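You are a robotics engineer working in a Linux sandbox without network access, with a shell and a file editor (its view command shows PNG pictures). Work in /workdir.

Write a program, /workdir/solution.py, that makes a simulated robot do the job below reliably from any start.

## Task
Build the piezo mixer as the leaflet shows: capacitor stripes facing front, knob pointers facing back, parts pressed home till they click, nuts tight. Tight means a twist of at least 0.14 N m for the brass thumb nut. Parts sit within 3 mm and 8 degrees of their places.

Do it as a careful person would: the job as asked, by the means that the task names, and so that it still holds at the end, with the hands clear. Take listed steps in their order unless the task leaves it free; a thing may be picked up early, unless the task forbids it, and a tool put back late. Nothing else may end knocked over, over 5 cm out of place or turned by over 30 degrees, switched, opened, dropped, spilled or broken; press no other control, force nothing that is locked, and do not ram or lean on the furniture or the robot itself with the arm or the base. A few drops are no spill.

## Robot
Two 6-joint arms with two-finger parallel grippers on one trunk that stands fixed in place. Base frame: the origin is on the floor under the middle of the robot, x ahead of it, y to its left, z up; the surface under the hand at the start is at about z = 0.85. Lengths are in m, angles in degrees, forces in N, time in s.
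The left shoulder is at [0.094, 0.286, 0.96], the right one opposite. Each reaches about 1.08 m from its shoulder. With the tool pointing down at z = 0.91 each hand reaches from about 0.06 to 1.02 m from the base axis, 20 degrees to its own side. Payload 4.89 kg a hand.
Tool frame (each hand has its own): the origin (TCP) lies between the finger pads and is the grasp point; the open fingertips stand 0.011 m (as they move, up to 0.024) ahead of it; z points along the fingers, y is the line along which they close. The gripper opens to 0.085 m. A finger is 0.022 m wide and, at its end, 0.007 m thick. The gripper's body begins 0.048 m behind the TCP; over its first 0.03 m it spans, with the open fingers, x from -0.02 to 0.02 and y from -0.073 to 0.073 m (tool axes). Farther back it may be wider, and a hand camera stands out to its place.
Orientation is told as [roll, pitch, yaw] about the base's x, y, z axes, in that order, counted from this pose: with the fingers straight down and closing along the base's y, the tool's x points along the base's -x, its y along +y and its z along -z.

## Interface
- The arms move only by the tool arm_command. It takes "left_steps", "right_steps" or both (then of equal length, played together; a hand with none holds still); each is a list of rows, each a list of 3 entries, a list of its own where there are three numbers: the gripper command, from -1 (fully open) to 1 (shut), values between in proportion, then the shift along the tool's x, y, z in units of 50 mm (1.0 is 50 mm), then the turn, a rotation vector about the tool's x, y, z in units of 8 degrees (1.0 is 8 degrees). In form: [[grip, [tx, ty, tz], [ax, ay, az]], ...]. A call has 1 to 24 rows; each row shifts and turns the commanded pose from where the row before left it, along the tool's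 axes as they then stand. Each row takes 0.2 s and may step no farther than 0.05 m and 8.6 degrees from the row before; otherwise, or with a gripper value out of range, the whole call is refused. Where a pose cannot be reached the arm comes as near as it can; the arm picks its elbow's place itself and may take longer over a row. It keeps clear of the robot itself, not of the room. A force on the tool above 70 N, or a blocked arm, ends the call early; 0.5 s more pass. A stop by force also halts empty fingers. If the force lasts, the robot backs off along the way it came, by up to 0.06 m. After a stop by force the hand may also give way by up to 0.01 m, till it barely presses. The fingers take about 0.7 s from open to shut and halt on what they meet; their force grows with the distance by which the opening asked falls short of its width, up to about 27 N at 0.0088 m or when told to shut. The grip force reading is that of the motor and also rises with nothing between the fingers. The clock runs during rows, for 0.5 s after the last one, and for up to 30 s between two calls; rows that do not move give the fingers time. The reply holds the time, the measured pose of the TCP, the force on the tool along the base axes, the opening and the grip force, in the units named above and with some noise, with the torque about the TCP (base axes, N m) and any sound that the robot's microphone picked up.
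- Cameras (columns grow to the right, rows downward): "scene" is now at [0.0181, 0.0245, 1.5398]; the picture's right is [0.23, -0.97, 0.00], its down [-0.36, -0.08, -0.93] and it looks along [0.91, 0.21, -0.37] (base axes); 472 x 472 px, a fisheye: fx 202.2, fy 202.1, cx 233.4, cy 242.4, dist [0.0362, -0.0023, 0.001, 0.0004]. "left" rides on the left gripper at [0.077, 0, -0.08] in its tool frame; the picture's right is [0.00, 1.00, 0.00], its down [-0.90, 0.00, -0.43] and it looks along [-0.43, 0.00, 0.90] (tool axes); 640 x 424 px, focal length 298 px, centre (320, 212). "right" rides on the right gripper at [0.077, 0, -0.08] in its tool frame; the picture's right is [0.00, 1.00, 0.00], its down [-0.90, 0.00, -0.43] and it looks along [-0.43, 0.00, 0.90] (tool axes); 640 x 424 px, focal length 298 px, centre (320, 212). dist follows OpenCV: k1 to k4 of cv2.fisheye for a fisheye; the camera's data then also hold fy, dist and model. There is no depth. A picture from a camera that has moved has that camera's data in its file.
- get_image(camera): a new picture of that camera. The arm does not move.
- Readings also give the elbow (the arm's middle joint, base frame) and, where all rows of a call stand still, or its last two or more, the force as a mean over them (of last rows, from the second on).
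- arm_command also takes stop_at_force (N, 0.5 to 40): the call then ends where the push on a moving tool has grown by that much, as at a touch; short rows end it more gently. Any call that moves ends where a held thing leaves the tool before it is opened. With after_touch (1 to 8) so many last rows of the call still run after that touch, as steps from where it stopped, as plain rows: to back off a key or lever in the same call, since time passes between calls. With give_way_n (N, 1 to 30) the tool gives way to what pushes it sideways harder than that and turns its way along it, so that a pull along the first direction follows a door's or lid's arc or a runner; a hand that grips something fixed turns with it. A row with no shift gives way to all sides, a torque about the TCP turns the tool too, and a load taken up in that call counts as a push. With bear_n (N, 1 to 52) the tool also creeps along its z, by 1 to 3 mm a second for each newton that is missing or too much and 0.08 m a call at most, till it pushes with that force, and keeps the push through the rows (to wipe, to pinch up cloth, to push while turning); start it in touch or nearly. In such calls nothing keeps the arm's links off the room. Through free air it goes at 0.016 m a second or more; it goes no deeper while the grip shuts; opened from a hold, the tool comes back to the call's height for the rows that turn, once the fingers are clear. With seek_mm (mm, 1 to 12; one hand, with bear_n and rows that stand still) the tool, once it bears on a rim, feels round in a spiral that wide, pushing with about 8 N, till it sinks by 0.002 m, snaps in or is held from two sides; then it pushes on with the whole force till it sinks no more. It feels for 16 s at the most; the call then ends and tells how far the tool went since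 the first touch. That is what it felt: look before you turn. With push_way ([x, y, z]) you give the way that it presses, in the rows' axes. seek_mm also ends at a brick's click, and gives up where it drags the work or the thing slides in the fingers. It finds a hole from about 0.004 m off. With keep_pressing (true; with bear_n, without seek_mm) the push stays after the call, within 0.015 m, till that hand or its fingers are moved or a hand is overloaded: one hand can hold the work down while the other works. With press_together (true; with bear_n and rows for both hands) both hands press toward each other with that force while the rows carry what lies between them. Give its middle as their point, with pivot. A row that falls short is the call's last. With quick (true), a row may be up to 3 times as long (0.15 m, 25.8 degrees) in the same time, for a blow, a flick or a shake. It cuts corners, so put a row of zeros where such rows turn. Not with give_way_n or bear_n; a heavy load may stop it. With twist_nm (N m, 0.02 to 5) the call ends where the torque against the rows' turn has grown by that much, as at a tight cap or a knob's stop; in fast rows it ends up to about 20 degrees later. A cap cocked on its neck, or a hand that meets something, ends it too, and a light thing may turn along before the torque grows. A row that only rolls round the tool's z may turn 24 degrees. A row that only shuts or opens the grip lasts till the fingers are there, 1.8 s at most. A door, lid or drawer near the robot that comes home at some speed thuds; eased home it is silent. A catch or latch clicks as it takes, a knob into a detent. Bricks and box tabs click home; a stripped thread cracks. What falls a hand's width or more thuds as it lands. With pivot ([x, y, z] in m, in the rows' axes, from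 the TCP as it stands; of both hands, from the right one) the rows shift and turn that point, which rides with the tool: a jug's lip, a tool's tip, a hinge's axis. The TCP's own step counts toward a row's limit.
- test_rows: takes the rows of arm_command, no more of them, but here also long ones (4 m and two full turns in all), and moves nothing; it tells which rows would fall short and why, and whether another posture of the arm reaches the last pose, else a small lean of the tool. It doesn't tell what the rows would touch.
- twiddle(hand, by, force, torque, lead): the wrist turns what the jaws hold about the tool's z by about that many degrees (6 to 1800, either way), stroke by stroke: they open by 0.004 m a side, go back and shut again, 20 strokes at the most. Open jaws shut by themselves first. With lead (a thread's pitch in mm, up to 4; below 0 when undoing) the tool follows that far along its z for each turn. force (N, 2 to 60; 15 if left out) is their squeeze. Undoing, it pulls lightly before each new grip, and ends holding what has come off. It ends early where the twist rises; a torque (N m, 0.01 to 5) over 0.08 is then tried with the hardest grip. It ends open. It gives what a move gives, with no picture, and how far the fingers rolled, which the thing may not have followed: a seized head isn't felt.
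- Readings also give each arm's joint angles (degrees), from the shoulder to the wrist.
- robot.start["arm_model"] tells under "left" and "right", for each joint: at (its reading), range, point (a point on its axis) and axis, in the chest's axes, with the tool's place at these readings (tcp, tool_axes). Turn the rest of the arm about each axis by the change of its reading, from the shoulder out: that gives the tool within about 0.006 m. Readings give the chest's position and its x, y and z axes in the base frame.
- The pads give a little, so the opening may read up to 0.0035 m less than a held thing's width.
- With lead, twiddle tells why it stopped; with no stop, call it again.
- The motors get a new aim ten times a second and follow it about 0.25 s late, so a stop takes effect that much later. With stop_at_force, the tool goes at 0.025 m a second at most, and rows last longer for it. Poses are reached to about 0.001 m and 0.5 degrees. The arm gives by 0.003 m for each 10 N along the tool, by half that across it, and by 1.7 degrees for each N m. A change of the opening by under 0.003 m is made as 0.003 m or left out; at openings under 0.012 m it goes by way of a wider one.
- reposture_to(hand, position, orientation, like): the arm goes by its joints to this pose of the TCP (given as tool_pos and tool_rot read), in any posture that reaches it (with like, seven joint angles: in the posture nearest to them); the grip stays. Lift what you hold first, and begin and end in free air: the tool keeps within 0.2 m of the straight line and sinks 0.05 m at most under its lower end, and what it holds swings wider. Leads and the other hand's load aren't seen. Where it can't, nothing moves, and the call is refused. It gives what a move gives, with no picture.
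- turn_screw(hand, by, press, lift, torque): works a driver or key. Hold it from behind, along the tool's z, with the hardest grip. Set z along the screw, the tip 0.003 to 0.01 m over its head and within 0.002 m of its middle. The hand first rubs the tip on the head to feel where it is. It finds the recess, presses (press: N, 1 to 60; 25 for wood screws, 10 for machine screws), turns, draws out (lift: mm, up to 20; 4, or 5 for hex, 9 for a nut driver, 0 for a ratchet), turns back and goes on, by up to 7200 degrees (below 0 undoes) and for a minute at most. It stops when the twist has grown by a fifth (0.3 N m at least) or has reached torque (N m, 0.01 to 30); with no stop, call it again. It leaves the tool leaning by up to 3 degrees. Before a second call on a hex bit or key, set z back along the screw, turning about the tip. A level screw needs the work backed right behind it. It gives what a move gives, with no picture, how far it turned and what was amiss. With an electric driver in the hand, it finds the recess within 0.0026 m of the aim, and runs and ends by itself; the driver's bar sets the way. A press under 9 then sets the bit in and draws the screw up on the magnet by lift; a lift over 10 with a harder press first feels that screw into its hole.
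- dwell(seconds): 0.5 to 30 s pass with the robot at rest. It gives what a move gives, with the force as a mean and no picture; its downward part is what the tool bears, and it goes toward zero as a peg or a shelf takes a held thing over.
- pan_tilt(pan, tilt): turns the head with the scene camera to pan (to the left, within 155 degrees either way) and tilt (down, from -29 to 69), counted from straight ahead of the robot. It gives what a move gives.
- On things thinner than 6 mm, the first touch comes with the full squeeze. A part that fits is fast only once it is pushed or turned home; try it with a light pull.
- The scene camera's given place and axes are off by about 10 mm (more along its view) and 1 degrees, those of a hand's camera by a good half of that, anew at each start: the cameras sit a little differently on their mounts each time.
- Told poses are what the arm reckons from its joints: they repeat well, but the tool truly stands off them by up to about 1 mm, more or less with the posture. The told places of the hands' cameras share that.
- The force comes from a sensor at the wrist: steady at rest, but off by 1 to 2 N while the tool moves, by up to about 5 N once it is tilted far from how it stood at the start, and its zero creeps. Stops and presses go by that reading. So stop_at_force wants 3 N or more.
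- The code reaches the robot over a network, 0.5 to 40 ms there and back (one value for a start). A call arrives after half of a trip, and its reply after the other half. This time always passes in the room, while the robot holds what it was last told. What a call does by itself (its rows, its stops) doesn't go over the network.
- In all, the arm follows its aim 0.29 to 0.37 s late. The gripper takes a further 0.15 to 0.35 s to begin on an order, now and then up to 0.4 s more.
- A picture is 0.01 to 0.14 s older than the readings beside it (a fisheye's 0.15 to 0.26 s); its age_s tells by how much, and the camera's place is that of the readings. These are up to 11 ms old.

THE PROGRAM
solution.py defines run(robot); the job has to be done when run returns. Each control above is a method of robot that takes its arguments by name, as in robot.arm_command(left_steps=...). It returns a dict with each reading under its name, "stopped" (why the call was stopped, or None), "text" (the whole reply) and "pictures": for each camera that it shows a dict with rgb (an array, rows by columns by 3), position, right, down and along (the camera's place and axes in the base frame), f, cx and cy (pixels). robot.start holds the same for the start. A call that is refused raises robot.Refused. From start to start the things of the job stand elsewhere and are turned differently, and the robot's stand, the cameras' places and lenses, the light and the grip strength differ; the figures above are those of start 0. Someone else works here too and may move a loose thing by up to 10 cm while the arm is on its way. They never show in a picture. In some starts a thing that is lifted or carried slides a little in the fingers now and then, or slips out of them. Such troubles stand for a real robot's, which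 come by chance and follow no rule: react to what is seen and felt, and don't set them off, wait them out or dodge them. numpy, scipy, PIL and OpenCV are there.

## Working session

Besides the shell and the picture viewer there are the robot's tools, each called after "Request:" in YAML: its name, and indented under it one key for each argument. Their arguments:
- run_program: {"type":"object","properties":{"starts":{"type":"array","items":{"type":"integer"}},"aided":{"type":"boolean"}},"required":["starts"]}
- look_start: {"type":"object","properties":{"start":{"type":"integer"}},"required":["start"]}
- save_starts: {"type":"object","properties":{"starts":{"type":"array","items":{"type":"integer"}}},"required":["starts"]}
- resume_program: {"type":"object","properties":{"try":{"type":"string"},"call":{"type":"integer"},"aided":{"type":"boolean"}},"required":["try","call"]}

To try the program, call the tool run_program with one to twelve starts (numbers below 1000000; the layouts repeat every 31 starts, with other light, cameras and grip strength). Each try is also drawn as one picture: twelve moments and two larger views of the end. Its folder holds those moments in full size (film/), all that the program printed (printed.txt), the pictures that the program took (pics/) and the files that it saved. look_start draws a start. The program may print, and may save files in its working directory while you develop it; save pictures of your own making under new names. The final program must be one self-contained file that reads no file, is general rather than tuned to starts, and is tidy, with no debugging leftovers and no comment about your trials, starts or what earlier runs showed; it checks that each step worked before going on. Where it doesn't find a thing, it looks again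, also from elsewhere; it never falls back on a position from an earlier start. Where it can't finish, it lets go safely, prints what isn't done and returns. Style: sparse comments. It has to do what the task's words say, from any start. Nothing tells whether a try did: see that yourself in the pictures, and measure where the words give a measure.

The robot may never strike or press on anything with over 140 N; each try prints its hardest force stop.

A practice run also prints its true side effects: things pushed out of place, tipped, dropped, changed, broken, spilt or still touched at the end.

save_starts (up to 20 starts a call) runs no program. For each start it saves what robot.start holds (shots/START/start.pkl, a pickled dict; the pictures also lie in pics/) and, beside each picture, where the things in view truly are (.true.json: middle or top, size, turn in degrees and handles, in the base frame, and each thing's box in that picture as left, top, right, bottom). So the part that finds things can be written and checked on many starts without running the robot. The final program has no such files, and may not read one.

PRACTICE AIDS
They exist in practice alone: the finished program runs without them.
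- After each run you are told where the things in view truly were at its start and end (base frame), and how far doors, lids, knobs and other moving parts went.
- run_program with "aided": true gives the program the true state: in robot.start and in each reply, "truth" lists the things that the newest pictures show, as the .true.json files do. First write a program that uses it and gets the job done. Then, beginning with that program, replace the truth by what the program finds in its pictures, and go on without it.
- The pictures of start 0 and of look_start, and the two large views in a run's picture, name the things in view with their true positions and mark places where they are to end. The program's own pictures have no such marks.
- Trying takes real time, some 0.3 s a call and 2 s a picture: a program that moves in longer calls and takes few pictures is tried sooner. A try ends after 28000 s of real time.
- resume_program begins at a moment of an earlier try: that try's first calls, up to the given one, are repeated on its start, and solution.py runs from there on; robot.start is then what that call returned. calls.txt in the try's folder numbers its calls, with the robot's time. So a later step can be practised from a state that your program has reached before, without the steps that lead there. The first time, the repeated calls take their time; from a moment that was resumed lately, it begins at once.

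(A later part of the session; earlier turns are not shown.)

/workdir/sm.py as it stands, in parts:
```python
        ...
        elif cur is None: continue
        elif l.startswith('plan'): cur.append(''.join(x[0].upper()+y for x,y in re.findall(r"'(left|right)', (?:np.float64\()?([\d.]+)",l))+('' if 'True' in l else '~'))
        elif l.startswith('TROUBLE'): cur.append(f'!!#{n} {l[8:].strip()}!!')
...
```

```bash
cd /workdir; cat mp.py; cat rec.py | head -80; cat src/55_grasp.py src/70_route.py
```

```text
"mp.py run cols width n[:x0,y0,x1,y1].. : montage straight from pics/ by file number"
import sys,glob,cv2,numpy as np
run,cols,W=sys.argv[1],int(sys.argv[2]),int(sys.argv[3]);ims=[]
for a in sys.argv[4:]:
    n,*c=a.split(':');f=[f for f in glob.glob(f'/workdir/runs/{run}/pics/{int(n):03d}_*.png') if 'scene' not in f][0];im=cv2.imread(f)
    if c: x0,y0,x1,y1=(170,110,470,370) if c[0]=='c' else map(int,c[0].split(','));im=im[y0:y1,x0:x1]
    im=cv2.resize(im,None,fx=W/im.shape[1],fy=W/im.shape[1],interpolation=cv2.INTER_CUBIC if W>im.shape[1] else cv2.INTER_AREA);cv2.putText(im,n+f[-9:-4],(3,14),0,.5,(0,255,255));ims.append(im)
h=max(i.shape[0] for i in ims);w=max(i.shape[1] for i in ims);ims=[np.pad(i,((0,h-i.shape[0]),(0,w-i.shape[1]),(0,0))) for i in ims];ims+=[ims[0]*0]*(-len(ims)%cols)
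cv2.imwrite('/workdir/tmp/a.png',np.vstack([np.hstack(ims[i:i+cols]) for i in range(0,len(ims),cols)]))
"replay of recorded Bench calls"
from dev import *
from pv import show
import dev
class _U(pickle.Unpickler):
    def persistent_load(s,n): return globals()[n] if n!='robot' else None
Form.by_marks=None;Bench.backdrop=[]
_K={k.name:k for k,_ in leaflet_steps()}
def records(run,fresh=True):
    d=glob.glob(f'/workdir/runs/{run}')[0]
    R=_U(open(d+'/recs.pkl','rb')).load();C=calls(run)
    out=[]
    for n,name,b,args,truth in R:
        def full(a):
            if isinstance(a,tuple) and a and a[0]=='view':
                p=C[a[1]][2]['pictures'][a[2]];v=View(p,a[6],a[3],a[4]) if len(a)>6 else View(p,pose(p['position'],np.stack([p['right'],p['down'],p['along']],1))@inv(LENS),LENS@a[3],a[4]);v.hands=a[5];v.n=a[1];v.side=a[2];return v
            return [full(x) for x in a] if isinstance(a,list) else a
        if fresh:
            for t in b.things:
                if t.name in _K: t.form=_K[t.name].form
        out.append((n,name,b,(lambda args=args,full=full:[full(a) for a in args]),truth,args[0].name if isinstance(args[0],Thing) else None))
    return out
def truth_of(truth,thing,T=None):
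    T=thing.pose if T is None else T
    c=[t for t in truth if all(w in t['name'] for w in thing.name.split())]
    return min(c,key=lambda t:np.linalg.norm(t['centre']-apply(T,thing.form.middle))) if c else None
def yaw_err(T,t,period=360):
    v=-T[:3,2] if t['tilt']>60 else T[:3,0]
    return (np.degrees(np.arctan2(v[1],v[0]))-t['yaw']+period/2)%period-period/2
def crop(view,shape,T,size=300,dots=True,margin=8,gain=1):
    px=view.project(apply(T,shape.outer));c=(px.min(0)+px.max(0))/2;h=np.ptp(px,axis=0).max()/2+margin;s=size/2/h
    M=np.array([[s,0,size/2-.5-s*c[0]],[0,s,size/2-.5-s*c[1]]])
    im=cv2.warpAffine(np.clip(view.rgb[:,:,::-1]*gain,0,255).astype('u1'),M,(size,size),flags=cv2.INTER_CUBIC)
    if dots:
        idx=view.edge_samples(shape,T)
        for u,v in view.project(apply(T,shape.edges[idx,:3]))@M[:,:2].T+M[:,2]: cv2.circle(im,(int(round(u)),int(round(v))),1,(255,0,255),-1)
    cv2.putText(im,str(view.n),(3,14),0,.5,(255,255,255))
    return im
if __name__=='__main__':
    ims=[]
    for run in sys.argv[2:]:
      for n,name,b,args,truth,tn in records(run):
        if tn and sys.argv[1] in tn:
            a=args();t=a[0];v=a[1] if name=='track_held' else a[1][0]
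            try: getattr(b,name)(*a)
            except Trouble as e: print(n,e)
            if t.pose is not None: ims.append(crop(v,t.form.shape,t.pose))
    show(ims[:20],5)
def job_at(run,call):
    "the Job as it was at the last record up to a call"
    import rec
    r=[r for r in records(run) if r[0]<=call][-1];n,name,b,args,truth,tn=r
    try: getattr(b,name)(*args())
    except Trouble: pass
    job=Job(Stub(calls(run)[0][2]));job.bench=b;job.mixer=b.things[0];job.kinds={k.form:k for k in _K.values()}
    return job,truth
def plan_at(run,call,step):
    job,truth=job_at(run,call);k,seat=leaflet_steps()[step];t=time.time()
    try:
        thing,route,final=job.plan(_K[k.name],seat)
        print(call,thing.name,final,[(c.arm.side,round(float(c.cost),1),c.loose,(thing.pose@c.grasp)[:3,2].round(1),c.end[2,:3].round(1)) for c in route],round(time.time()-t,1),'s')
    except Trouble as e: print(call,e,round(time.time()-t,1),'s')
    return job


FINGER_GAP, RELEASE_GAP = 5 * MM, 3.5 * MM


class Grasps:
    """Ways to pinch a part: tool poses in its frame, with widths and costs."""

    gap, margin = FINGER_GAP, 2

    def __init__(self, pinches, angles=range(0, 360, 5)):
        """angles: of the fingers about the closing axis; at 0 they lie across the part, at 90 they point down it."""
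        rows = []
        for axis, width, middle, deep, cost in pinches:
            for angle in angles:
                z = rot(axis, angle) @ np.cross(axis, EZ)
                rows.append(np.r_[np.cross(axis, z), axis, z, np.r_[middle, width, deep] * MM, cost])
        rows = np.array(rows)
        self.axes, self.middle = rows[:, :9].reshape(-1, 3, 3).transpose(0, 2, 1), rows[:, 9:12]
        self.width, self.deep, self.cost = rows[:, 12], rows[:, 13:14], rows[:, 14]

    def where(self, chosen):
        some = copy.copy(self)
        vars(some).update({name: values[chosen] for name, values in vars(self).items()})
        return some

    def choices(self, start, floors, relief):
        """Tool poses, widths and costs for the part at a pose, at the depths that its surroundings suggest."""
        around = relief.under(start[:3, 3] + 0.022 * SPINS[::9, :3, 0], 4).round(3)
        heights = {TABLE, *around[around < start[2, 3] + 0.02].astype(float).round(3)}
        return map(np.concatenate, zip(*(self.clear_of([level_floor(start, h), *floors]) for h in heights)))

    def clear_of(self, floors):
        """Tool poses with the fingertips kept above floors (normal and height in the part's frame), and their costs."""
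        x, y, z = np.moveaxis(self.axes, 2, 0)
        tip = self.middle + self.deep * z
        usable = np.ones(len(tip), bool)
        for normal, height in [*floors] * 2:
            low = tip @ normal - 11 * MM * np.abs(x @ normal) - (self.width / 2 + 12 * MM) * np.abs(y @ normal)
            way = normal - (y @ normal)[:, None] * y
            tip = tip + way * (np.maximum(height - low, 0) / np.maximum(way @ normal, 0.1))[:, None]
            usable &= z @ normal < -0.35
        past, aside = dot(tip - self.middle, z), np.abs(dot(tip - self.middle, x))
        usable &= (past > 0) & (aside < 11 * MM)
        tools = np.tile(np.eye(4), (len(tip), 1, 1))
        tools[:, :3, :3], tools[:, :3, 3] = self.axes, tip - finger_reach(self.width)[:, None] * z
        cost = self.cost + 0.4 * np.maximum(5 - past / MM, 0) + 0.3 * np.maximum(aside / MM - 5, 0)
        return tools[usable], self.width[usable], cost[usable]


class LooseGrasps:
    """The best of the pinches for which the hand has room at a thing, however that lies."""

    def __init__(self, pinches, relief, tight):
        self.gap, self.margin = (3 * MM, 1) if tight else (FINGER_GAP, 2)
        tools, width, cost = map(np.concatenate, zip(*pinches))
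        order, kept = np.argsort(cost)[:np.count_nonzero(cost < 7)], []
        for w in np.unique(width[order]):
            some = order[width[order] == w][:4000]
            for back in (0, 0.015, 0.035):
                on_the_way = shifted(tools[some], back * way_in(tools[some]))
                some = some[relief.room_for(on_the_way, w + 2 * self.gap, w, self.margin) > 0]
            kept += list(some[:60])
        self.tools, self.width, self.cost = tools[kept], width[kept], 2 * cost[kept] + 2.5 * tight

    def choices(self, start, *_):
        return inv(start) @ self.tools, self.width, self.cost


def all_pinches(form, start):
    """Tool poses about a thing, with widths, and with costs for slanted, skew, shallow or off-centre contact."""
    angles = itertools.product(range(-60, 61, 15), range(-24, 25, 6), range(0, 180, 10))
    turns = Rotation.from_euler("yxz", list(angles), degrees=True).as_matrix() @ DOWN
    axes, skin = np.float32(start[:3, :3].T @ turns), np.float32(form.shape.skin)
    x, y, z = np.moveaxis(np.float32((skin[:, :3] - form.middle) / MM) @ axes, 2, 0).copy()
    facing, tools = (skin[:, 3:6] @ axes)[..., 1], np.array([pose(apply(start, form.middle), turn) for turn in turns])
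    for aside, deep in itertools.product(range(-15, 16, 5), range(5, 20, 2)):
        strip = np.abs(x - aside) < 10
        tip = np.where(strip, z, 99).min(1) + deep
        between, sides = strip & (z < tip[:, None] - 1), []
        for s in (1, -1):
            out = np.where(between, s * y, -99)
            touch = np.exp(2 * np.maximum(out - out.max(1, keepdims=True), -9)) * skin[:, 6]
            touch /= touch.sum(1, keepdims=True)
            middle = np.c_[dot(touch, x), dot(touch, z)]
            extent = np.sqrt(np.abs(np.c_[dot(touch, x**2), dot(touch, z**2)] - middle**2))
            sides.append((out.max(1), middle, extent, s * dot(touch, facing)))
        reach, middle, extent, square = map(np.array, zip(*sides))
        width = np.ceil(reach.mean(0)).clip(1, 30) * 2
        skew = np.linalg.norm(np.maximum(np.abs(middle[0] - middle[1]) - extent.sum(0), 0), axis=1) / width
        cost = (8 * (1 - square.mean(0)) + 25 * skew + np.maximum(5 - tip + middle[..., 1].max(0), 0)
                + np.linalg.norm(middle.mean(0), axis=1) / 8 + 2 * np.linalg.norm(turns[:, :2, 2], axis=1))
        tcp = np.c_[0 * tip + aside, (reach[0] - reach[1]) / 2, tip - finger_reach(width * MM) / MM] * MM
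        for turn in (0, 180):
            yield shifted(tools, np.einsum("nij,nj->ni", turns, tcp)) @ pose(R=rot(EZ, turn)), width * MM, cost


def way_in(tools):
    """The steepest direction away from a grasp that keeps the thing midway between the fingers."""
    return unit(EZ - tools[..., 2:3, 1] * tools[..., :3, 1])


def flat_pinches(axis, width, height, deep, cost=0.0, y=0.0):
    """Pinches of two faces at a height of the part (mm), with the fingertips reaching deep past that point."""
    return [(s * axis, width, (0, y, height), deep, cost) for s in (-1, 1)]


def round_pinches(width, height, deep, cost=0.0, angles=range(0, 360, 10)):
    return [(rot(EZ, angle) @ EY, width, (0, 0, height), deep, cost) for angle in angles]


def level_floor(at, height=TABLE):
    """A plane just over a height, in the frame of a part at a pose."""
    return at[2, :3], height + 2 * MM - at[2, 3]


def posture(side, tools, lift=0.05):
    """Joint angles at tool poses, and what each costs: infinite where it, or the way up from it, is out of reach."""
    q, fine = joints_for(side, tools)
    high, fine_high = joints_for(side, shifted(tools, lift * EZ))
    lean = np.degrees(np.arccos(np.clip(-tools[:, 2, 2], -1, 1)))
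    cost = (lean / 30) ** 2 + np.maximum(30 - high[:, 2], 0) / 10 + np.maximum(np.abs(q[:, 5]) - 150, 0) / 15
    return q, np.where(fine & fine_high & (lean < 68) & (np.abs(high - q).max(1) < 45), cost, np.inf)


class Carry:
    """One hand's plan to take a part from one pose to another."""

    def __init__(self, arm, grasps, grasp, width, end, cost):
        self.arm, self.grasp, self.width, self.end, self.cost = arm, grasp, width, end, cost
        self.gap, self.loose = grasps.gap, isinstance(grasps, LooseGrasps)


def plan_carry(arm, grasps, start, ends, floors, relief, extra=None):
    """The cheapest carry from start to any of ends, or None; extra gives further costs of grasps."""
    held, width, cost = grasps.choices(start, floors, relief)
    if not len(held):
        return None
    q_pick, pick_cost = posture(arm.side, start @ held)
    cost = cost + pick_cost + 6 * np.abs((start @ held)[:, 2, 1]) + np.abs(q_pick[:, 5] - arm.joints[5]) / 600
    if extra:
        cost = cost + extra(held)
    usable = np.isfinite(cost) & relief.arm_clear(arm.side, q_pick)
    if not usable.any():
        return None
    held, width, cost, q_pick = held[usable], width[usable], cost[usable], q_pick[usable]
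    places = (np.array(ends)[:, None] @ held).reshape(-1, 4, 4)
    of = np.tile(np.arange(len(held)), len(ends))
    q_place, place_cost = posture(arm.side, places)
    total = cost[of] + place_cost + np.abs(q_place[:, 5] - q_pick[of, 5]) / 400
    order = np.argsort(total)[:np.isfinite(total).sum()]
    pick_room, best = np.full(len(held), -1), None
    for first in range(0, len(order), 60):
        batch = order[first:first + 60]
        if best and total[batch[0]] >= best.cost:
            break
        batch = batch[relief.arm_clear(arm.side, q_place[batch])]
        for w in np.unique(width[of[batch]]):
            some = batch[width[of[batch]] == w]
            new = np.unique(of[some][pick_room[of[some]] < 0])
            pick_room[new] = relief.room_for(start @ held[new], w + 2 * grasps.gap, w, grasps.margin)
            some = some[pick_room[of[some]] > 0]
            for k, room in zip(some, relief.room_for(places[some], w + 2 * RELEASE_GAP, w)):
                price = total[k] + 1.5 * (2 - pick_room[of[k]]) + 0.7 * (2 - room)
                if room and (best is None or price < best.cost):
                    best = Carry(arm, grasps, held[of[k]], w, ends[k // len(held)], price)
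    return best


def cheapest(carries):
    return min(filter(None, carries), key=lambda carry: carry.cost, default=None)


def price(route):
    """How awkward one carry or a hand-over is; the slant that each hand-over has doesn't count."""
    return sum(carry.cost for carry in route) - 5 * (len(route) - 1) if route else np.inf


class Planner:
    """Finds the way of one part to its seat: in one hand, from hand to hand, or first to a stop-over."""

    def __init__(self, arms, bench, kind, thing, seats):
        self.arms, self.kind, self.seats, self.start = arms, kind, seats, thing.pose
        self.relief = bench.relief(thing)
        self.spots = bench.free_spots(self.relief)

    def carry(self, grasps, start, ends, floors=(), extra=None):
        return cheapest(plan_carry(arm, grasps, start, ends, floors, self.relief, extra) for arm in self.arms)

    def finish(self, start):
        """The one or two carries that bring the part from a pose into its seat, or None."""
        kind = self.kind
        direct = self.carry(kind.grasps, start, self.seats, [kind.floor], kind.steep)
        routes = [direct and [direct]]
        if kind.give and price(routes[0]) > 4:
            routes += [self.hand_over(start, *pair) for pair in (self.arms, self.arms[::-1])]
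        return min(routes, key=price)

    def hand_over(self, start, giver, taker):
        side = SIDE[taker.side]
        give = plan_carry(giver, self.kind.give, start, [start], [], self.relief)
        for spot in self.spots if give else ():
            offer = pose(spot + 0.085 * EZ, rot(EX, 45 * side) @ rot(EZ, 90 * side) @ DOWN)
            q, cost = posture(giver.side, offer[None])
            if np.isfinite(cost[0]) and self.relief.arm_clear(giver.side, q)[0]:
                give.end = offer @ inv(give.grasp)
                if take := self.take_over(taker, give.end, give.grasp, give.width):
                    return [give, take]
        return None

    def take_over(self, taker, start, other_grasp, other_width):
        """The carry that takes the part at a pose out of the other hand and into its seat."""
        kind, fingers = self.kind, finger_shape(round(other_width / MM))
        width = round(kind.grasps.width.min() / MM)
        tips = hand_points(width + 14, width)[0][::3]

        def clear_of_giver(grasps):
            cost = kind.steep(grasps)
            usable = np.flatnonzero(np.isfinite(cost))
            into = inv(other_grasp) @ grasps[usable]
            gap = fingers.depth(tips @ into[:, :3, :3].transpose(0, 2, 1) + into[:, None, :3, 3]).min(1)
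            cost[usable] += np.where(gap > 2 * MM, np.maximum(5 - gap / MM, 0) / 3, np.inf)
            return cost

        grasps = kind.grasps.where(kind.grasps.width < (width + 2) * MM)
        return plan_carry(taker, grasps, start, self.seats, [kind.floor], self.relief, clear_of_giver)

    def stop_over(self, limit):
        """A carry to a bare spot from where the part goes on at a price under limit, or lies nearer to upright."""
        form, start, fallback = self.kind.form, self.start, None
        rests = [rest for rest in form.rests if not (self.kind.give and rest[2, 2] > 0.9)]
        for spot in self.spots[:2]:
            for rest in rests:
                ends = list(form.lying(spot, [rest], 30))
                while ends and (carry := self.carry(self.kind.grasps, start, ends, [level_floor(ends[0])])):
                    if max(price(self.finish(carry.end)), carry.cost) < limit:
                        return carry
                    if rest[2, 2] > start[2, 2] + 0.5 and limit == np.inf:
                        fallback = fallback or carry
                    ends = [end for end in ends if gap_between(end, carry.end)[1] > 40]
        return fallback

    def fetch(self):
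        """A carry to a bare spot in whatever pinch reaches the part, which tips it towards its usual way of lying."""
        form, start = self.kind.form, self.start
        pinches, up = list(all_pinches(form, start)), start[:3, :3] @ form.rests[0][2]
        choices = [LooseGrasps(pinches, self.relief, tight) for tight in (False, True)]
        up = -up if up[2] < 0 and self.kind.name.endswith("card") else up
        lean = math.degrees(math.acos(np.clip(up[2], -1, 1))) * (self.kind.name != "capacitor")
        for tip in sorted({min(lean, most) * (lean > 25) for most in (70, 50, 0)}, reverse=True):
            turns = [rot(EZ, yaw) @ rot(unit(np.cross(up + 1e-6, EZ)), tip) @ start[:3, :3]
                     for yaw in range(0, 360, 45)]
            ends = [shifted(end, 6 * MM * EZ)
                    for spot in self.spots[:2] for end in form.rested(form.at(spot, np.array(turns)))]
            if ends and (carry := cheapest(self.carry(grasps, start, ends) for grasps in choices)):
                return carry
        return None
```

```bash
cd /workdir; export OMP_NUM_THREADS=1 PYTHONPATH=/workdir; ls runs/025_start15/pics | tail -20; python mp.py 025_start15 3 520 368 380 382 385 396 412
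```

```text
435_left.json
435_left.png
437_left.json
437_left.png
440_right.json
440_right.png
442_right.json
442_right.png
446_right.json
446_right.png
449_right.json
449_right.png
452_right.json
452_right.png
458_right.json
458_right.png
462_right.json
462_right.png
468_right.json
468_right.pngTraceback (most recent call last):
  File "/workdir/mp.py", line 2, in <module>
    import sys,glob,cv2,numpy as np
ModuleNotFoundError: No module named 'cv2'
```

```bash
cd /workdir; export OMP_NUM_THREADS=1 PYTHONPATH=/workdir:$PYTHONPATH; echo $PYTHONPATH; ls runs/025_start15/pics | grep png | tail -14 | tr '\n' ' '; python mp.py 025_start15 3 480 435:c 437:c 440:c 442:c 452:c 468:c
```

```text
419_left.png 422_left.png 425_left.png 427_left.png 435_left.png 437_left.png 440_right.png 442_right.png 446_right.png 449_right.png 452_right.png 458_right.png 462_right.png 468_right.png 
```

View /workdir/tmp/a.png

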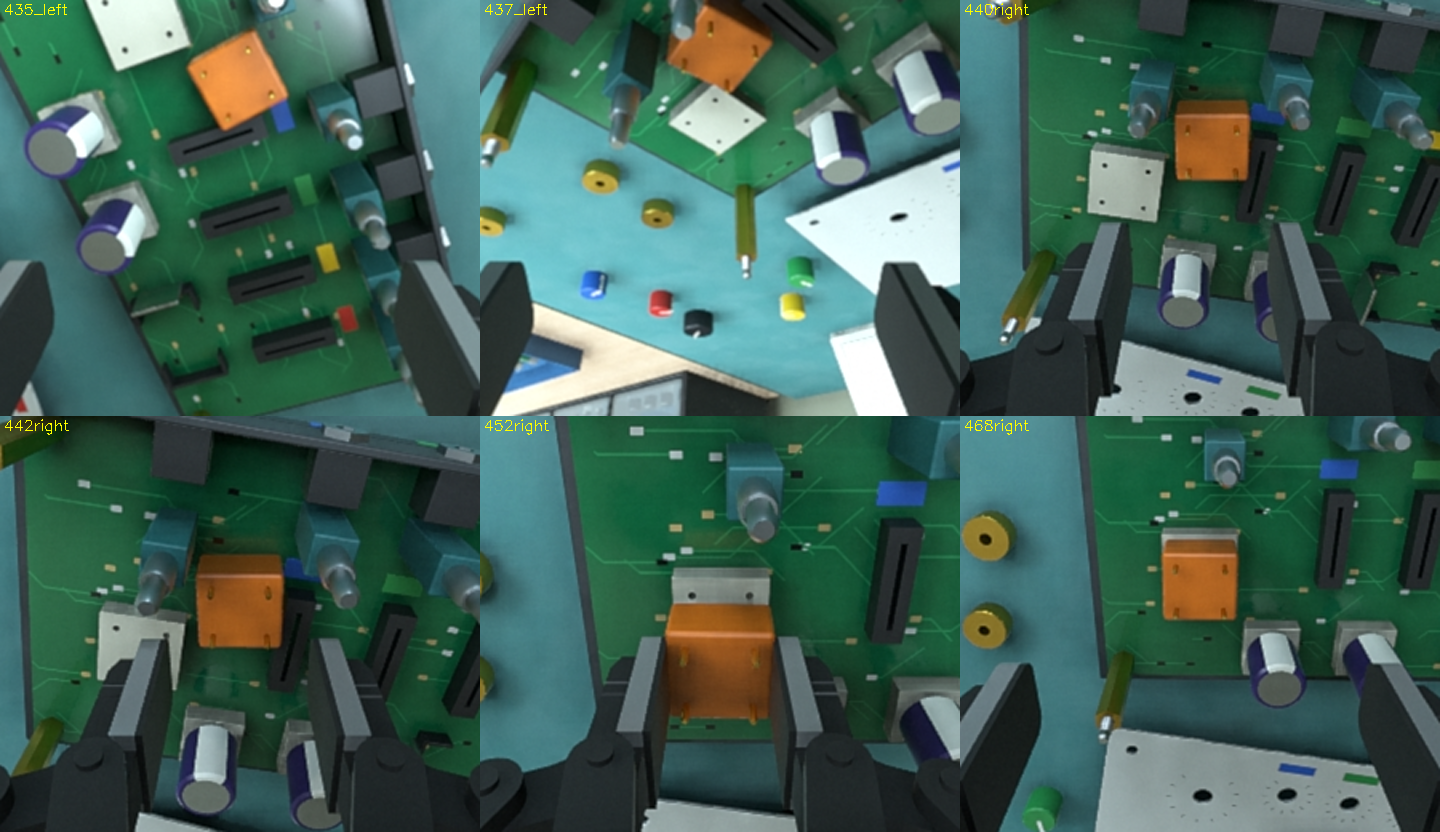

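```bash
cd /workdir; for f in runs/02[0-5]_*/out.txt runs/01[5-9]_*/out.txt; do awk -v f=$f '/=====/{k=$2 $3} /touched|pressed|tapped/{ if (k ~ /module/) printf "%s ", substr($0,3,36)} END{print ""}' $f; done | grep . | sed 's/  */ /g' | cut -c1-200 | head -50; echo; grep -h "tapped" runs/0[12]*/out.txt | cut -c1-22 | sort | uniq -c | sort -rn | head -60 | tr '\n' ' '
```

```text
touched [ 0.6 0. 6.6 0.4 -0.1 0 pressed True [ 0.6 0.1 0.5 0.4 -0 
touched [ 0.1 0.6 4.8 -0.1 -0.1 -0 pressed True [ 0.3 0.4 -0.5 0. -0 
touched [-0.2 -0.2 6.3 0.3 -0.1 0 pressed True [ 0. -0. 0.2 0.3 -0 
touched [ 0.1 -0.3 5.7 -0.3 -0.4 0 pressed True [ 0.1 -0.6 0.1 0.1 -0 
touched [-0.1 -0.4 7.8 -0.1 0. 0 pressed True [-1.6 -0.5 0.7 0.2 -1 
touched [-0.7 -0.1 6.2 -0.2 -0. -0 pressed True [-1.5 -0.8 0.5 0.2 -1 
touched [-0.2 -0.6 6.3 0.1 0.3 0 pressed True [-1.9 -0.3 0.2 -1.4 0 
touched [-0.2 -1. 8.7 -0.6 0.3 -0 pressed True [-1.7 -1. 0.7 1.9 -1 
touched [ 0.1 -0.4 6.4 0.2 0.3 -0 pressed True [-0.1 -0.3 0.5 -0.1 0 
touched [ 1.5 -0.2 7.7 -0.2 -0.1 0 pressed False [-0.4 0.2 5.3 -0.4 - touched [-0. -0.1 10. 0.1 0.1 -0 pressed False [ 2. 1.8 4.6 -0. - tapped False 7.330899505107347 tapped False 7.629860799299726 ta
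touched [ 0. -0.3 5.9 0.2 -0. 0 pressed True [ 0.3 -0.4 0.2 0.3 0 
touched [-0.1 -0.2 6.1 -0. -0.2 0 pressed True [-0.2 -0.2 0.2 0.3 -0 
touched [-0. -0.4 7.9 -0.2 -0.2 -0 pressed True [-0.4 -0.6 0.2 -0.3 -0 
touched [-0.3 -0.3 7.6 -0.1 0.1 -0 pressed True [-0.3 0.1 0.2 -0.6 -1 
touched [-0.7 -0.2 6.4 -0.1 -0. 0 pressed True [-0.1 -0.4 0.6 -0.2 -0 
touched [-0.3 -0.5 5.6 -0. -0.1 0 pressed True [-0.1 -0.6 0.2 -0.1 -0 
touched [-0. -0.5 8.3 -0.2 -0.1 0 pressed True [-0. -0.6 0.6 -0.2 -0 
touched [-0.2 0.4 6. 0. 0.2 0 pressed True [0.2 0.1 0.1 0.5 0.4 0. 
touched [-0.5 -0.2 5.9 0.3 -0.2 0 pressed True [-0.3 -0.4 0.2 0.3 -0 
touched [ 0.3 0. 8.2 -0.2 0.1 0 pressed True [-0.9 0.9 0. -1.2 -0 
touched [ 0.3 0.2 8.2 0. 0.4 -0 pressed True [ 0.1 -0.3 0.3 -0.1 -0 
touched [-0.1 -0.6 6.5 -0.2 0.1 -0 pressed True [ 0.1 -0.6 0.5 -0. 0 
touched [-0.1 0.1 5.9 -0.3 0. -0 pressed True [-0.2 -0.1 0.5 -1.3 0 
touched [-0.4 -0. 6.4 0.3 0. 0 pressed True [-0.5 0. 0.9 -1.4 -0 
touched [-0.5 -0.3 7.7 -0.1 -0.1 0 pressed True [-0.6 -0.6 0.8 1.2 -1 
touched [-0.1 0. 5. -0.4 0. 0 pressed False [-0.5 0.8 3.7 1.6 tapped True 0.6548490963811382 
touched [ 0. -0.1 5.8 -0.1 -0.3 -0 pressed True [ 1.1 -0.3 0.1 0.7 0 
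touched [ 0.7 -0.5 4.4 -0.2 0.1 0 pressed True [ 0.7 -0.4 -1.5 -0.3 -0 
touched [ 0.2 -1.7 8.2 -0.4 0.2 0 pressed True [-0.1 -2.1 0.5 -0.3 -0 
touched [-0.5 0.1 7.5 0.3 0.3 -0 pressed True [ 0.1 0.2 -0.2 0.1 -0 
touched [-0. 0.1 8.4 -0.2 0.4 0 pressed True [-0.2 0.3 0.5 0.2 -0 
touched [-0.5 -0.5 8.3 0.1 -0.2 0 pressed True [-0.4 0.5 0.5 0.3 0 
touched [-0.4 -0.7 7.7 -0.2 0.1 0 pressed True [-0.4 -0.7 0.3 -0.8 0 
touched [-0.2 0.1 6. -0. 0.2 0 pressed True [ 0. -0.2 0.2 -0.2 -0 
touched [-0.5 -0. 8. -0. -0.1 0 pressed True [-0.4 -0.1 0.8 -0.4 -0 
touched [ 0.9 -0. 6.1 -0.4 -0.2 0 pressed True [ 0.8 0. -0.4 -0.2 0 
touched [-0.2 0.1 7.6 0.1 -0.1 -0 pressed True [-0.8 0.3 0.7 -1.1 -0 
touched [-0. -0.1 1.1 -0.2 0. 0 pressed False [-0.2 -0.1 0.2 -0.3 - tapped False 1.062432321555451 
touched [ 0.4 0. 5.7 0.4 -0.2 0 pressed True [ 0.6 0.3 -0.1 -0.9 0 
touched [-0.6 -0.4 7. -0.1 -0. 0 pressed True [-1.4 -0.2 0.5 -0. -0 
touched [ 0. 0.5 6.5 -0.1 0.1 -0 pressed True [ 0.5 0.1 -0.2 0.2 0 
touched [ 0.1 -0.7 6.6 0.1 0.2 -0 pressed True [ 0.3 -0.6 -0.7 -0.2 0 
touched [-0. -0.4 7.3 -0.3 -0.2 0 pressed True [-0.1 -0.6 0.5 1.7 -1 
touched [ 0.3 0.2 6.2 -0.4 0.1 0 pressed True [-0.6 0.6 0.9 -1.1 -1 
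touched [ 0.5 -0. 8.7 0.2 -0.1 0 pressed True [ 0.5 -1.9 3.7 1.6 -1 
touched [ 0.2 -0.1 8.1 0.1 -0.4 -0 pressed True [ 0.3 -1. 0.2 1. 0 
touched [-0.2 -0.7 5.9 0.2 0.4 0 pressed False [-2.6 -0.4 6.3 1. touched [-0.2 -0.3 5.8 -0.2 0.1 0 pressed True [-0.7 -1.8 0.5 1.9 -0 
touched [-0.7 0. 8.2 0.3 -0.1 -0 pressed True [-0.9 -0.1 0.5 0.4 -0 
touched [-0.2 0.1 6.1 0. 0. -0 pressed True [-1.6 0.4 0.7 -0.9 -0 
tapped False 2.307453142814442 tapped False 7.599227348976334 tapped False 7.598306174913305 tapped False 7.590593496099252 tapped True -3.4703294896145653 

      1   tapped True 4.558733       1   tapped True 2.370479       1   tapped True 1.003851       1   tapped True 0.960381       1   tapped True 0.654849       1   tapped True 0.475239       1   tapped True 0.426109       1   tapped True 0.389513       1   tapped True 0.047485       1   tapped True 0.043306       1   tapped True -3.47032       1   tapped True -1.68102       1   tapped True -1.20509       1   tapped True -1.14882       1   tapped True -1.06683       1   tapped True -0.66308       1   tapped True -0.44841       1   tapped True -0.40066       1   tapped True -0.33643       1   tapped True -0.32450       1   tapped True -0.06824       1   tapped True -0.03929       1   tapped False 7.62986       1   tapped False 7.62820       1   tapped False 7.59922       1   tapped False 7.59830       1   tapped False 7.59059       1   tapped False 7.52895       1   tapped False 7.52789       1   tapped False 7.52549       1   tapped False 7.33089       1   tapped False 6.17047       1   tapped False 5.41957       1   tapped False 4.30670       1   tapped False 4.22483       1   tapped False 4.12298       1   tapped False 3.89709       1   tapped False 2.30745       1   tapped False 1.84888       1   tapped False 1.06243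       1   tapped False -9.0763       1   tapped False -7.5876       1   tapped False -5.2551       1   tapped False -12.685       1   tapped False -12.656       1   tapped False -12.300       1   tapped False -11.986       1   tapped False -11.887       1   tapped False -11.674       1   tapped False -11.381       1   tapped False -1.0588 
```

```bash
cd /workdir; for s in 9 6 13 11 21; do echo "## $s"; grep -E "=====|TROUBLE|SABOT|^found|^plan|Stopped" runs/025_start$s/out.txt | sed -n '/=====/,$p' | sed -E 's/np.float64//g; s/array//g; s/-0\. /0 /g; s/ +/ /g' | cut -c1-130 | tail -32; done
```

```text
## 9
===== red card cpu 86
plan red card False [('left', (13.1), ([-20.9, 12.1, 10.3, 8.7, -5. , 0.1]))]
found red card [450.8 30.3 855.8] [-10. 0. 0.] True 1.69 E[ 1.8 0.3 -0.2] tilt 90/90 yaw 0.8
plan red card True [('right', (0.6), ([-19. , 0. , 15.7, 10. , 0. , 0. ])), ('left', (6.7), ([ 0. , 0. , 37.2, 0. , 0 , -10. ]))]
SABOTAGE 1 3
TROUBLE the red card slipped out of the fingers
found red card [714.9 272. 873.4] [-10. 0 -0.] True 1.58 E[ 1.9 0. -0.6] tilt 90/90 yaw -0.2
found red card [714. 272.1 876.1] [10. -0.1 0.1] False 1.58 E[1. 0.1 2.1] tilt 89/90 yaw -0.1
plan red card False [('left', (8.2), ([ 24.9, -0.2, 14.2, -10. , 0.1, -0.1]))]
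TROUBLE the fingers didn't close on the red card as expected
found red card [714.3 266.5 876.6] [-10. 0 0.] True 1.01 E[0.3 0.5 2.6] tilt 90/90 yaw 9.3
plan red card False [('left', (7.3), ([-24.5, 0. , 13.9, 10. , 0. , 0 ]))]
TROUBLE the fingers didn't close on the red card as expected
found red card [715.2 266.1 876.6] [-10. 0 -0.] True 1.57 E[0.2 0.1 2.6] tilt 90/90 yaw -4.4
plan red card False [('left', (7.3), ([-24.5, 0.1, 13.9, 10. , 0. , 0. ]))]
TROUBLE the fingers didn't close on the red card as expected
found red card [715.7 262.3 877.4] [-10. 0 -0.] True 0.84 E[0.7 0.3 3.4] tilt 90/90 yaw 10.2
plan red card False [('left', (7.3), ([-24.6, 0 , 13.9, 10. , 0. , 0. ]))]
TROUBLE the fingers didn't close on the red card as expected
found red card [716.8 260.3 877. ] [-9.9 0 1.6] False 0.85 E[0.8 0.3 3. ] tilt 81/90 yaw -0.4
plan red card False [('left', (8.1), ([-22.5, 0.1, 22.9, 9.7, 0 , -2.6]))]
TROUBLE the fingers didn't close on the red card as expected
found red card [716.4 258.5 876.1] [10. -0.6 0.2] False 0.6 E[ 0.4 -0.5 2.1] tilt 89/90 yaw -1.2
plan red card False [('left', (9.2), ([ 25.4, -1.5, 14.3, -10. , 0.6, -0.2]))]
TROUBLE the fingers didn't close on the red card as expected
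found red card [717.3 266.9 874.3] [9.9 0.1 1.5] False 0.37 E[ 0.3 11.9 0.3] tilt 81/90 yaw -0.3
plan red card False [('left', (9.3), ([17. , -2.6, 3.3, -9.9, -0.1, -1.5]))]
TROUBLE the fingers didn't close on the red card as expected
found red card [691.5 251.3 877.2] [-9.3 -2.6 2.5] False 0.4 E[ 1.5 -1.7 3.2] tilt 75/90 yaw 80.1
plan red card False [('left', (10.1), ([-12.9, -13.9, 12.9, 9.5, 2.6, -1.5]))]
plan red card False [('left', (7.2), ([-15.3, -16.7, 13.8, 9.9, 1.1, -1.2]))]
TROUBLE the fingers didn't get round the red card
## 6
===== capacitor cpu 58
plan capacitor True [('left', (0.3), ([ 0. , 0 , 27.3, 0 , 0. , -10. ]))]
===== capacitor cpu 61
plan capacitor True [('left', (1.6), ([ 0.6, -3.6, 29.3, -0.4, 2.5, -9.7]))]
===== green card cpu 63
plan green card True [('left', (0.6), ([-19. , 0. , 15.7, 10. , 0. , 0. ])), ('right', (6.7), ([ 0. , 0 , 37.2, 0. , 0. , -10. ]))
SABOTAGE 1 1
TROUBLE the green card slipped out of the fingers
found green card [523.8 151.9 890.6] [ 8.2 -5.1 2.5] False 0.86 E[-3.2 -1.1 12.6] tilt 75/59 yaw 65.5
found green card [528.1 152.3 878. ] [-8.6 0.1 5.2] False 1.22 E[ 1.1 -0.7 0. ] tilt 59/59 yaw 0.3
plan green card False [('right', (14.0), ([-20.4, 15.4, 26.6, 9. , 0 , -4.3]))]
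TROUBLE the fingers didn't close on the green card as expected
found green card [527.7 152.2 877.9] [-8.6 -0.1 5.2] False 1.14 E[ 0.7 0.2 -0.1] tilt 59/59 yaw -0.9
plan green card False [('right', (13.9), ([-20.5, 15. , 26.6, 9.1, 0.1, -4.2]))]
TROUBLE the fingers didn't close on the green card as expected
found green card [526.9 151.7 877.7] [8.6 0.3 5.1] False 1.16 E[-0.1 -0.3 -0.3] tilt 59/59 yaw -2.4
plan green card False [('right', (14.6), ([22.4, 2.8, 27.5, -8.6, -2.9, -4.1]))]
TROUBLE the fingers didn't close on the green card as expected
TROUBLE the hand was held back
found green card [527.9 148.9 878.7] [-8.6 0.5 5. ] False 1.18 E[-0.1 -0.1 0.7] tilt 60/59 yaw 0.1
plan green card False [('right', (11.6), ([-20.9, 1.1, 26.6, 9.1, -0.5, -4.1]))]
TROUBLE the fingers didn't close on the green card as expected
found green card [526.4 150.1 877.6] [8.6 0.2 5.1] False 1.28 E[ 0.4 0.1 -0.4] tilt 59/59 yaw -1.9
plan green card False [('right', (14.9), ([20.7, -3.4, 32.1, -8.6, -0.2, -5.1]))]
TROUBLE the fingers didn't close on the green card as expected
found green card [526.5 151.1 878. ] [ 8.6 -0.1 5.2] False 1.25 E[ 0.5 0.1 0 ] tilt 59/59 yaw -0.3
plan green card False [('right', (13.9), ([ 20.5, -15.5, 26.5, -9.1, 0. , -4.2]))]
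TROUBLE the fingers didn't close on the green card as expected
found green card [526.4 151.1 877.9] [-8.6 -0.3 5.1] False 1.17 E[ 0.4 0.1 -0.1] tilt 59/59 yaw -0.9
plan green card False [('right', (11.7), ([-20.6, -0.7, 26.8, 9.1, 0.3, -4.2]))]
TROUBLE the fingers didn't close on the green card as expected
## 13
===== red card cpu 54
plan red card True [('left', (2.1), ([-21.1, 0. , 19.5, 9.7, 0. , -2.6])), ('right', (4.3), ([ 0. , 0 , 37.2, 0. , 0. , -10. ]))]
SABOTAGE 0 1
TROUBLE the red card slipped out of the fingers
found red card [569.9 168.5 880.8] [-10. 0. -0.] True 1.06 E[-1.1 0.5 1.8] tilt 90/107 yaw 2.3
found red card [571. 168.2 879. ] [-9.5 0 -3. ] False 1.37 E[0 0.2 0 ] tilt 108/107 yaw 0.7
plan red card False [('right', (13.1), ([-19.2, 5.2, -10.6, 9.5, 0. , 3. ]))]
TROUBLE the red card slipped out of the fingers
TROUBLE the red card can't be found
TROUBLE the red card can't be found
TROUBLE the red card can't be found
TROUBLE the red card can't be found
TROUBLE the red card can't be found
TROUBLE the red card can't be found
TROUBLE the red card can't be found
## 11
TROUBLE the capacitor slipped out of the fingers
found capacitor [522.6 185.9 887.2] [ 1.4 2.6 -9.5] False 2.14 E[ 0.6 -2.1 3.2] tilt 163/180 yaw 2.5
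found capacitor [521.9 186.7 883.6] [ 0. 0 -10.] True 2.09 E[-0.1 -1.3 -0.4] tilt 180/180 yaw 79.2
plan capacitor False [('left', (1.8), ([ 9.6, -3. , -12.2, 0 , 0. , 10. ]))]
found capacitor [370. -40.3 865.9] [ 0 0 -10.] True 1.45 E[-1. -0.3 -0.1] tilt 180/180 yaw -38.5
found capacitor [369.7 -40.6 866. ] [ 0. 0 -10.] True 1.79 E[-1.3 -0.6 0 ] tilt 180/180 yaw 2.7
plan capacitor False [('left', (5.9), ([ 0. , 13.9, -3.3, 0 , -5.7, 8.2]))]
plan capacitor True [('right', (0.9), ([ 0. , 0 , 27.3, 0 , 0. , -10. ]))]
plan capacitor False [('left', (5.8), ([ 0. , 13.9, -3.3, 0 , -5.7, 8.2]))]
plan capacitor True [('right', (0.9), ([ 0. , 0 , 27.3, 0 , 0. , -10. ]))]
plan capacitor False [('left', (5.8), ([ 0. , 13.9, -3.3, 0 , -5.7, 8.2]))]
plan capacitor True [('right', (0.9), ([ 0. , 0 , 27.3, 0 , 0. , -10. ]))]
plan capacitor False [('left', (5.8), ([ 0. , 13.9, -3.3, 0 , -5.7, 8.2]))]
plan capacitor True [('right', (0.9), ([ 0. , 0 , 27.3, 0 , 0. , -10. ]))]
plan capacitor False [('left', (5.8), ([ 0. , 13.9, -3.3, 0 , -5.7, 8.2]))]
plan capacitor True [('right', (0.9), ([ 0. , 0 , 27.3, 0 , 0. , -10. ]))]
plan capacitor False [('left', (5.8), ([ 0. , 13.9, -3.3, 0 , -5.7, 8.2]))]
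plan capacitor True [('right', (0.9), ([ 0. , 0 , 27.3, 0 , 0. , -10. ]))]
plan capacitor False [('left', (5.8), ([ 0. , 13.9, -3.3, 0 , -5.7, 8.2]))]
plan capacitor True [('right', (0.9), ([ 0. , 0 , 27.3, 0 , 0. , -10. ]))]
plan capacitor False [('left', (5.8), ([ 0. , 13.9, -3.3, 0 , -5.7, 8.2]))]
plan capacitor True [('right', (0.9), ([ 0. , 0 , 27.3, 0 , 0. , -10. ]))]
plan capacitor False [('left', (5.8), ([ 0. , 13.9, -3.3, 0 , -5.7, 8.2]))]
plan capacitor True [('right', (0.9), ([ 0. , 0 , 27.3, 0 , 0. , -10. ]))]
plan capacitor False [('left', (5.8), ([ 0. , 13.9, -3.3, 0 , -5.7, 8.2]))]
plan capacitor True [('right', (0.9), ([ 0. , 0 , 27.3, 0 , 0. , -10. ]))]
plan capacitor False [('left', (5.8), ([ 0. , 13.9, -3.3, 0 , -5.7, 8.2]))]
plan capacitor True [('right', (0.9), ([ 0. , 0 , 27.3, 0 , 0. , -10. ]))]
plan capacitor False [('left', (5.8), ([ 0. , 13.9, -3.3, 0 , -5.7, 8.2]))]
plan capacitor True [('right', (0.9), ([ 0. , 0 , 27.3, 0 , 0. , -10. ]))]
plan capacitor False [('left', (5.8), ([ 0. , 13.9, -3.3, 0 , -5.7, 8.2]))]
plan capacitor True [('right', (0.9), ([ 0. , 0 , 27.3, 0 , 0. , -10. ]))]
## 21
plan nut True [('left', (0.8), ([ 0. , 0. , 26.3, 0 , 0 , -10. ]))]
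SABOTAGE 0 1
TROUBLE the nut slipped out of the fingers
found nut [675.7 26.3 855. ] [0 0. 10.] True 1.76 E[-0.3 1.3 0. ] tilt 0/180 yaw 0.0
plan nut True [('right', (0.8), ([ 0 , 0. , 26.3, 0. , 0 , -10. ]))]
SABOTAGE 0 1
TROUBLE the nut slipped out of the fingers
found nut [624.6 -74.8 860. ] [ 0. 10. 0.] True 1.67 E[-0.4 -0.8 0 ] tilt 90/90 yaw 0.0
found nut [624.2 -74.1 860. ] [0 10. -0.] True 1.78 E[-0.8 -0.1 0 ] tilt 90/90 yaw 0.0
plan nut True [('right', (0.8), ([ 0 , 0 , 26.3, 0. , 0. , -10. ]))]
===== yellow knob cpu 86
plan yellow knob True [('left', (0.9), ([ 1.6, -0.6, 28.2, -0.8, 0.3, -10. ]))]
SABOTAGE 0 1
TROUBLE the yellow knob slipped out of the fingers
found yellow knob [707.9 229.3 921.1] [-1.1 9.9 0 ] True 0.77 E[-0.1 0.3 0.1] tilt 90/90 yaw -88.7
found yellow knob [707.8 228.3 923.5] [ 0.6 0.4 10. ] False 0.5 E[-0.2 -0.7 2.5] tilt 4/90 yaw 37.4
plan yellow knob True [('left', (0.6), ([ 0 , 0 , 27.3, 0. , 0. , -10. ]))]
plan yellow knob True [('left', (4.2), ([ 4.1, 7.1, 29.7, -2.1, -3.7, -9.1]))]
plan yellow knob False [('left', (3.8), ([ 0. , 11.1, 28.2, 0 , -5.7, -8.2]))]
found yellow knob [709.6 229.1 920.5] [-8.6 -5. 0 ] True 1.0 E[ 1.6 0.1 -0.5] tilt 90/90 yaw 89.9
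found yellow knob [707.6 228.5 922.9] [ 0.2 10. 0.4] False 1.44 E[-0.4 -0.5 1.9] tilt 88/90 yaw 89.5
plan yellow knob False [('right', (6.2), ([ 0. , 15.8, 24.9, 0 , -8.2, -5.7]))]
found yellow knob [499.3 99.7 857.8] [ 0. 0. 10.] True 1.8 E[ 0.3 -0.3 -0.2] tilt 0/0 yaw 3.0
plan yellow knob True [('left', (0.0), ([ 0. , 0. , 27.3, 0 , 0 , -10. ]))]
===== black knob cpu 116
plan black knob True [('right', (3.0), ([ 6.1, -2.2, 29.2, -3.2, 1.2, -9.4]))]
SABOTAGE 1 1
TROUBLE the black knob slipped out of the fingers
found black knob [749.2 100.9 938. ] [-3.9 -0.9 9.2] False 1.37 E[-0.8 2.9 11. ] tilt 24/39 yaw 168.9
found black knob [750. 97.2 927.2] [ 5.3 -3.1 7.9] False 1.9 E[ 0. -0.8 0.2] tilt 38/39 yaw -106.0
plan black knob True [('right', (2.3), ([ 1.4, -0.8, 27.8, -0.8, 0.4, -10. ]))]
plan black knob True [('right', (2.6), ([ 0 , 0 , 26.9, 0. , 0. , -10. ]))]
```

```bash
cd /workdir; export OMP_NUM_THREADS=1 PYTHONPATH=/workdir:$PYTHONPATH; grep -n "369.7 -40.6" runs/025_start11/out.txt; n=$(grep -n "369.7 -40.6" runs/025_start11/out.txt | head -1 | cut -d: -f1); sed -n "$((n-8)),$((n+28))p" runs/025_start11/out.txt | cut -c1-150; ls runs/025_start11/pics | grep png | tail -4;  python mp.py 025_start11 2 640 $(ls runs/025_start11/pics | grep png | tail -2 | cut -c1-3)
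```

```text
317:found capacitor [369.7 -40.6 866. ] [  0.  -0. -10.] True 1.79 E[-1.3 -0.6 -0. ] tilt 180/180 yaw 2.7
#187 t393.9 r1.1  {'left_steps': 3} p[0.3657, -0.0303, 0.9691] F[-0.6, -0.6, 0.6] w32.5 g0.1
#188 pic left r0.9
found capacitor [370.  -40.3 865.9] [ -0.  -0. -10.] True 1.45 E[-1.  -0.3 -0.1] tilt 180/180 yaw -38.5
#189 t395.9 r1.5  {'left_steps': 2} p[0.3776, -0.0829, 0.9511] F[-0.4, 0.6, 0.7] w85.2 g0.0
#190 pic left r1.1
#191 t396.8 r0.8  {'left_steps': 1} p[0.3775, -0.0825, 0.9699] F[-0.4, -0.3, 0.8] w85.2 g0.0
#192 t400.4 r3.1  {'left_steps': 15} p[0.3651, -0.0424, 0.9602] F[0.0, -0.9, 0.0] w85.2 g0.1
#193 pic left r0.8
found capacitor [369.7 -40.6 866. ] [  0.  -0. -10.] True 1.79 E[-1.3 -0.6 -0. ] tilt 180/180 yaw 2.7
plan capacitor False [('left', np.float64(5.9), array([ 0. , 13.9, -3.3, -0. , -5.7,  8.2]))]
#194 t406.6 r4.8  {'left_steps': 1} p[0.3649, -0.0425, 0.9721] F[-0.6, -0.6, -0.3] w85.2 g0.2
#195 t412.0 r5.0  {'left_steps': 24} p[0.3751, -0.0352, 0.9534] F[0.0, 0.9, 0.7] w31.3 g0.0
#196 t413.8 r2.4  {'left_steps': 6} p[0.384, -0.0386, 0.9713] F[0.2, 0.5, 1.2] w31.3 g0.1
#197 pic left r1.3
  track capacitor [ 0.4  0.  -0.   0.  -0.   0. ] f0.73 l1.05 2218 E[-0.9 -0.6 -0.1] tilt 180/180 yaw -8.2
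#198 t416.9 r2.8  {'left_steps': 2, 'stop_at_force': 8} p[0.3842, -0.0391, 0.9129] F[0.2, 0.8, 1.0] w31.3 g0.1
#199 pic left r1.1
  track capacitor [   0.    -0.1  -24.5 -178.9  -19.5   -0. ] f0.75 l0.95 3616 E[-0.9 -0.7 -6.6] tilt 0/180 yaw -27.1
plan capacitor True [('right', np.float64(0.9), array([  0. ,  -0. ,  27.3,  -0. ,   0. , -10. ]))]
#200 t418.1 r1.3  {'left_steps': 2} p[0.3841, -0.0389, 0.9711] F[0.4, 1.1, 0.6] w31.3 g0.0
#201 t423.5 r4.9  {'left_steps': 24} p[0.456, 0.3039, 1.2876] F[-0.4, -0.2, 0.8] w31.3 g0.0
#202 t425.3 r1.6  {'left_steps': 6} p[0.4008, 0.3702, 1.3499] F[-0.2, 0.0, 0.8] w31.3 g0.0
#203 t428.0 r2.7  {'right_steps': 10} p[0.3699, -0.0411, 0.969] F[0.3, -1.1, 0.1] w31.3 g0.2
#204 pic right r0.9
  track capacitor [  0.4   0.7  24.5 178.5  22.9   0. ] f0.60 l1.83 1181 E[-0.5 -0.1 -0. ] tilt 180/180 yaw -36.1
plan capacitor False [('left', np.float64(5.8), array([ 0. , 13.9, -3.3, -0. , -5.7,  8.2]))]
#205 t435.6 r5.8  {'right_steps': 10} p[0.3499, -0.3794, 1.0807] F[0.3, -0.3, 0.2] w31.3 g0.0
#206 t441.0 r5.6  {'left_steps': 24} p[0.4488, 0.0415, 1.0535] F[0.3, 0.9, 1.5] w31.3 g0.0
#207 t442.8 r1.7  {'left_steps': 6} p[0.3836, -0.037, 0.9691] F[0.5, 1.1, 1.2] w31.3 g0.1
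#208 pic left r1.0
  track capacitor [-0.4 -0.7 -0.   0.  -0.  -0. ] f0.73 l0.99 2245 E[-0.8 -0.7 -0. ] tilt 180/180 yaw -41.7
#209 t445.8 r2.8  {'left_steps': 2, 'stop_at_force': 8} p[0.3852, -0.0382, 0.9133] F[0.1, 0.9, 1.1] w31.3 g0.1
#210 pic left r0.9
  track capacitor [  -0.    -0.1  -24.5 -178.1  -26.3   -0. ] f0.76 l0.84 3549 E[-0.9 -0.8 -6.6] tilt 0/180 yaw -48.2
plan capacitor True [('right', np.float64(0.9), array([  0. ,  -0. ,  27.3,  -0. ,   0. , -10. ]))]
#211 t447.0 r1.2  {'left_steps': 2} p[0.3851, -0.0381, 0.9714] F[0.2, 1.3, 0.5] w31.3 g0.1
#212 t452.4 r4.3  {'left_steps': 24} p[0.4554, 0.3045, 1.2873] F[0.0, -0.3, 1.0] w31.3 g0.0
377_right.png
381_left.png
384_left.png
389_right.png
```

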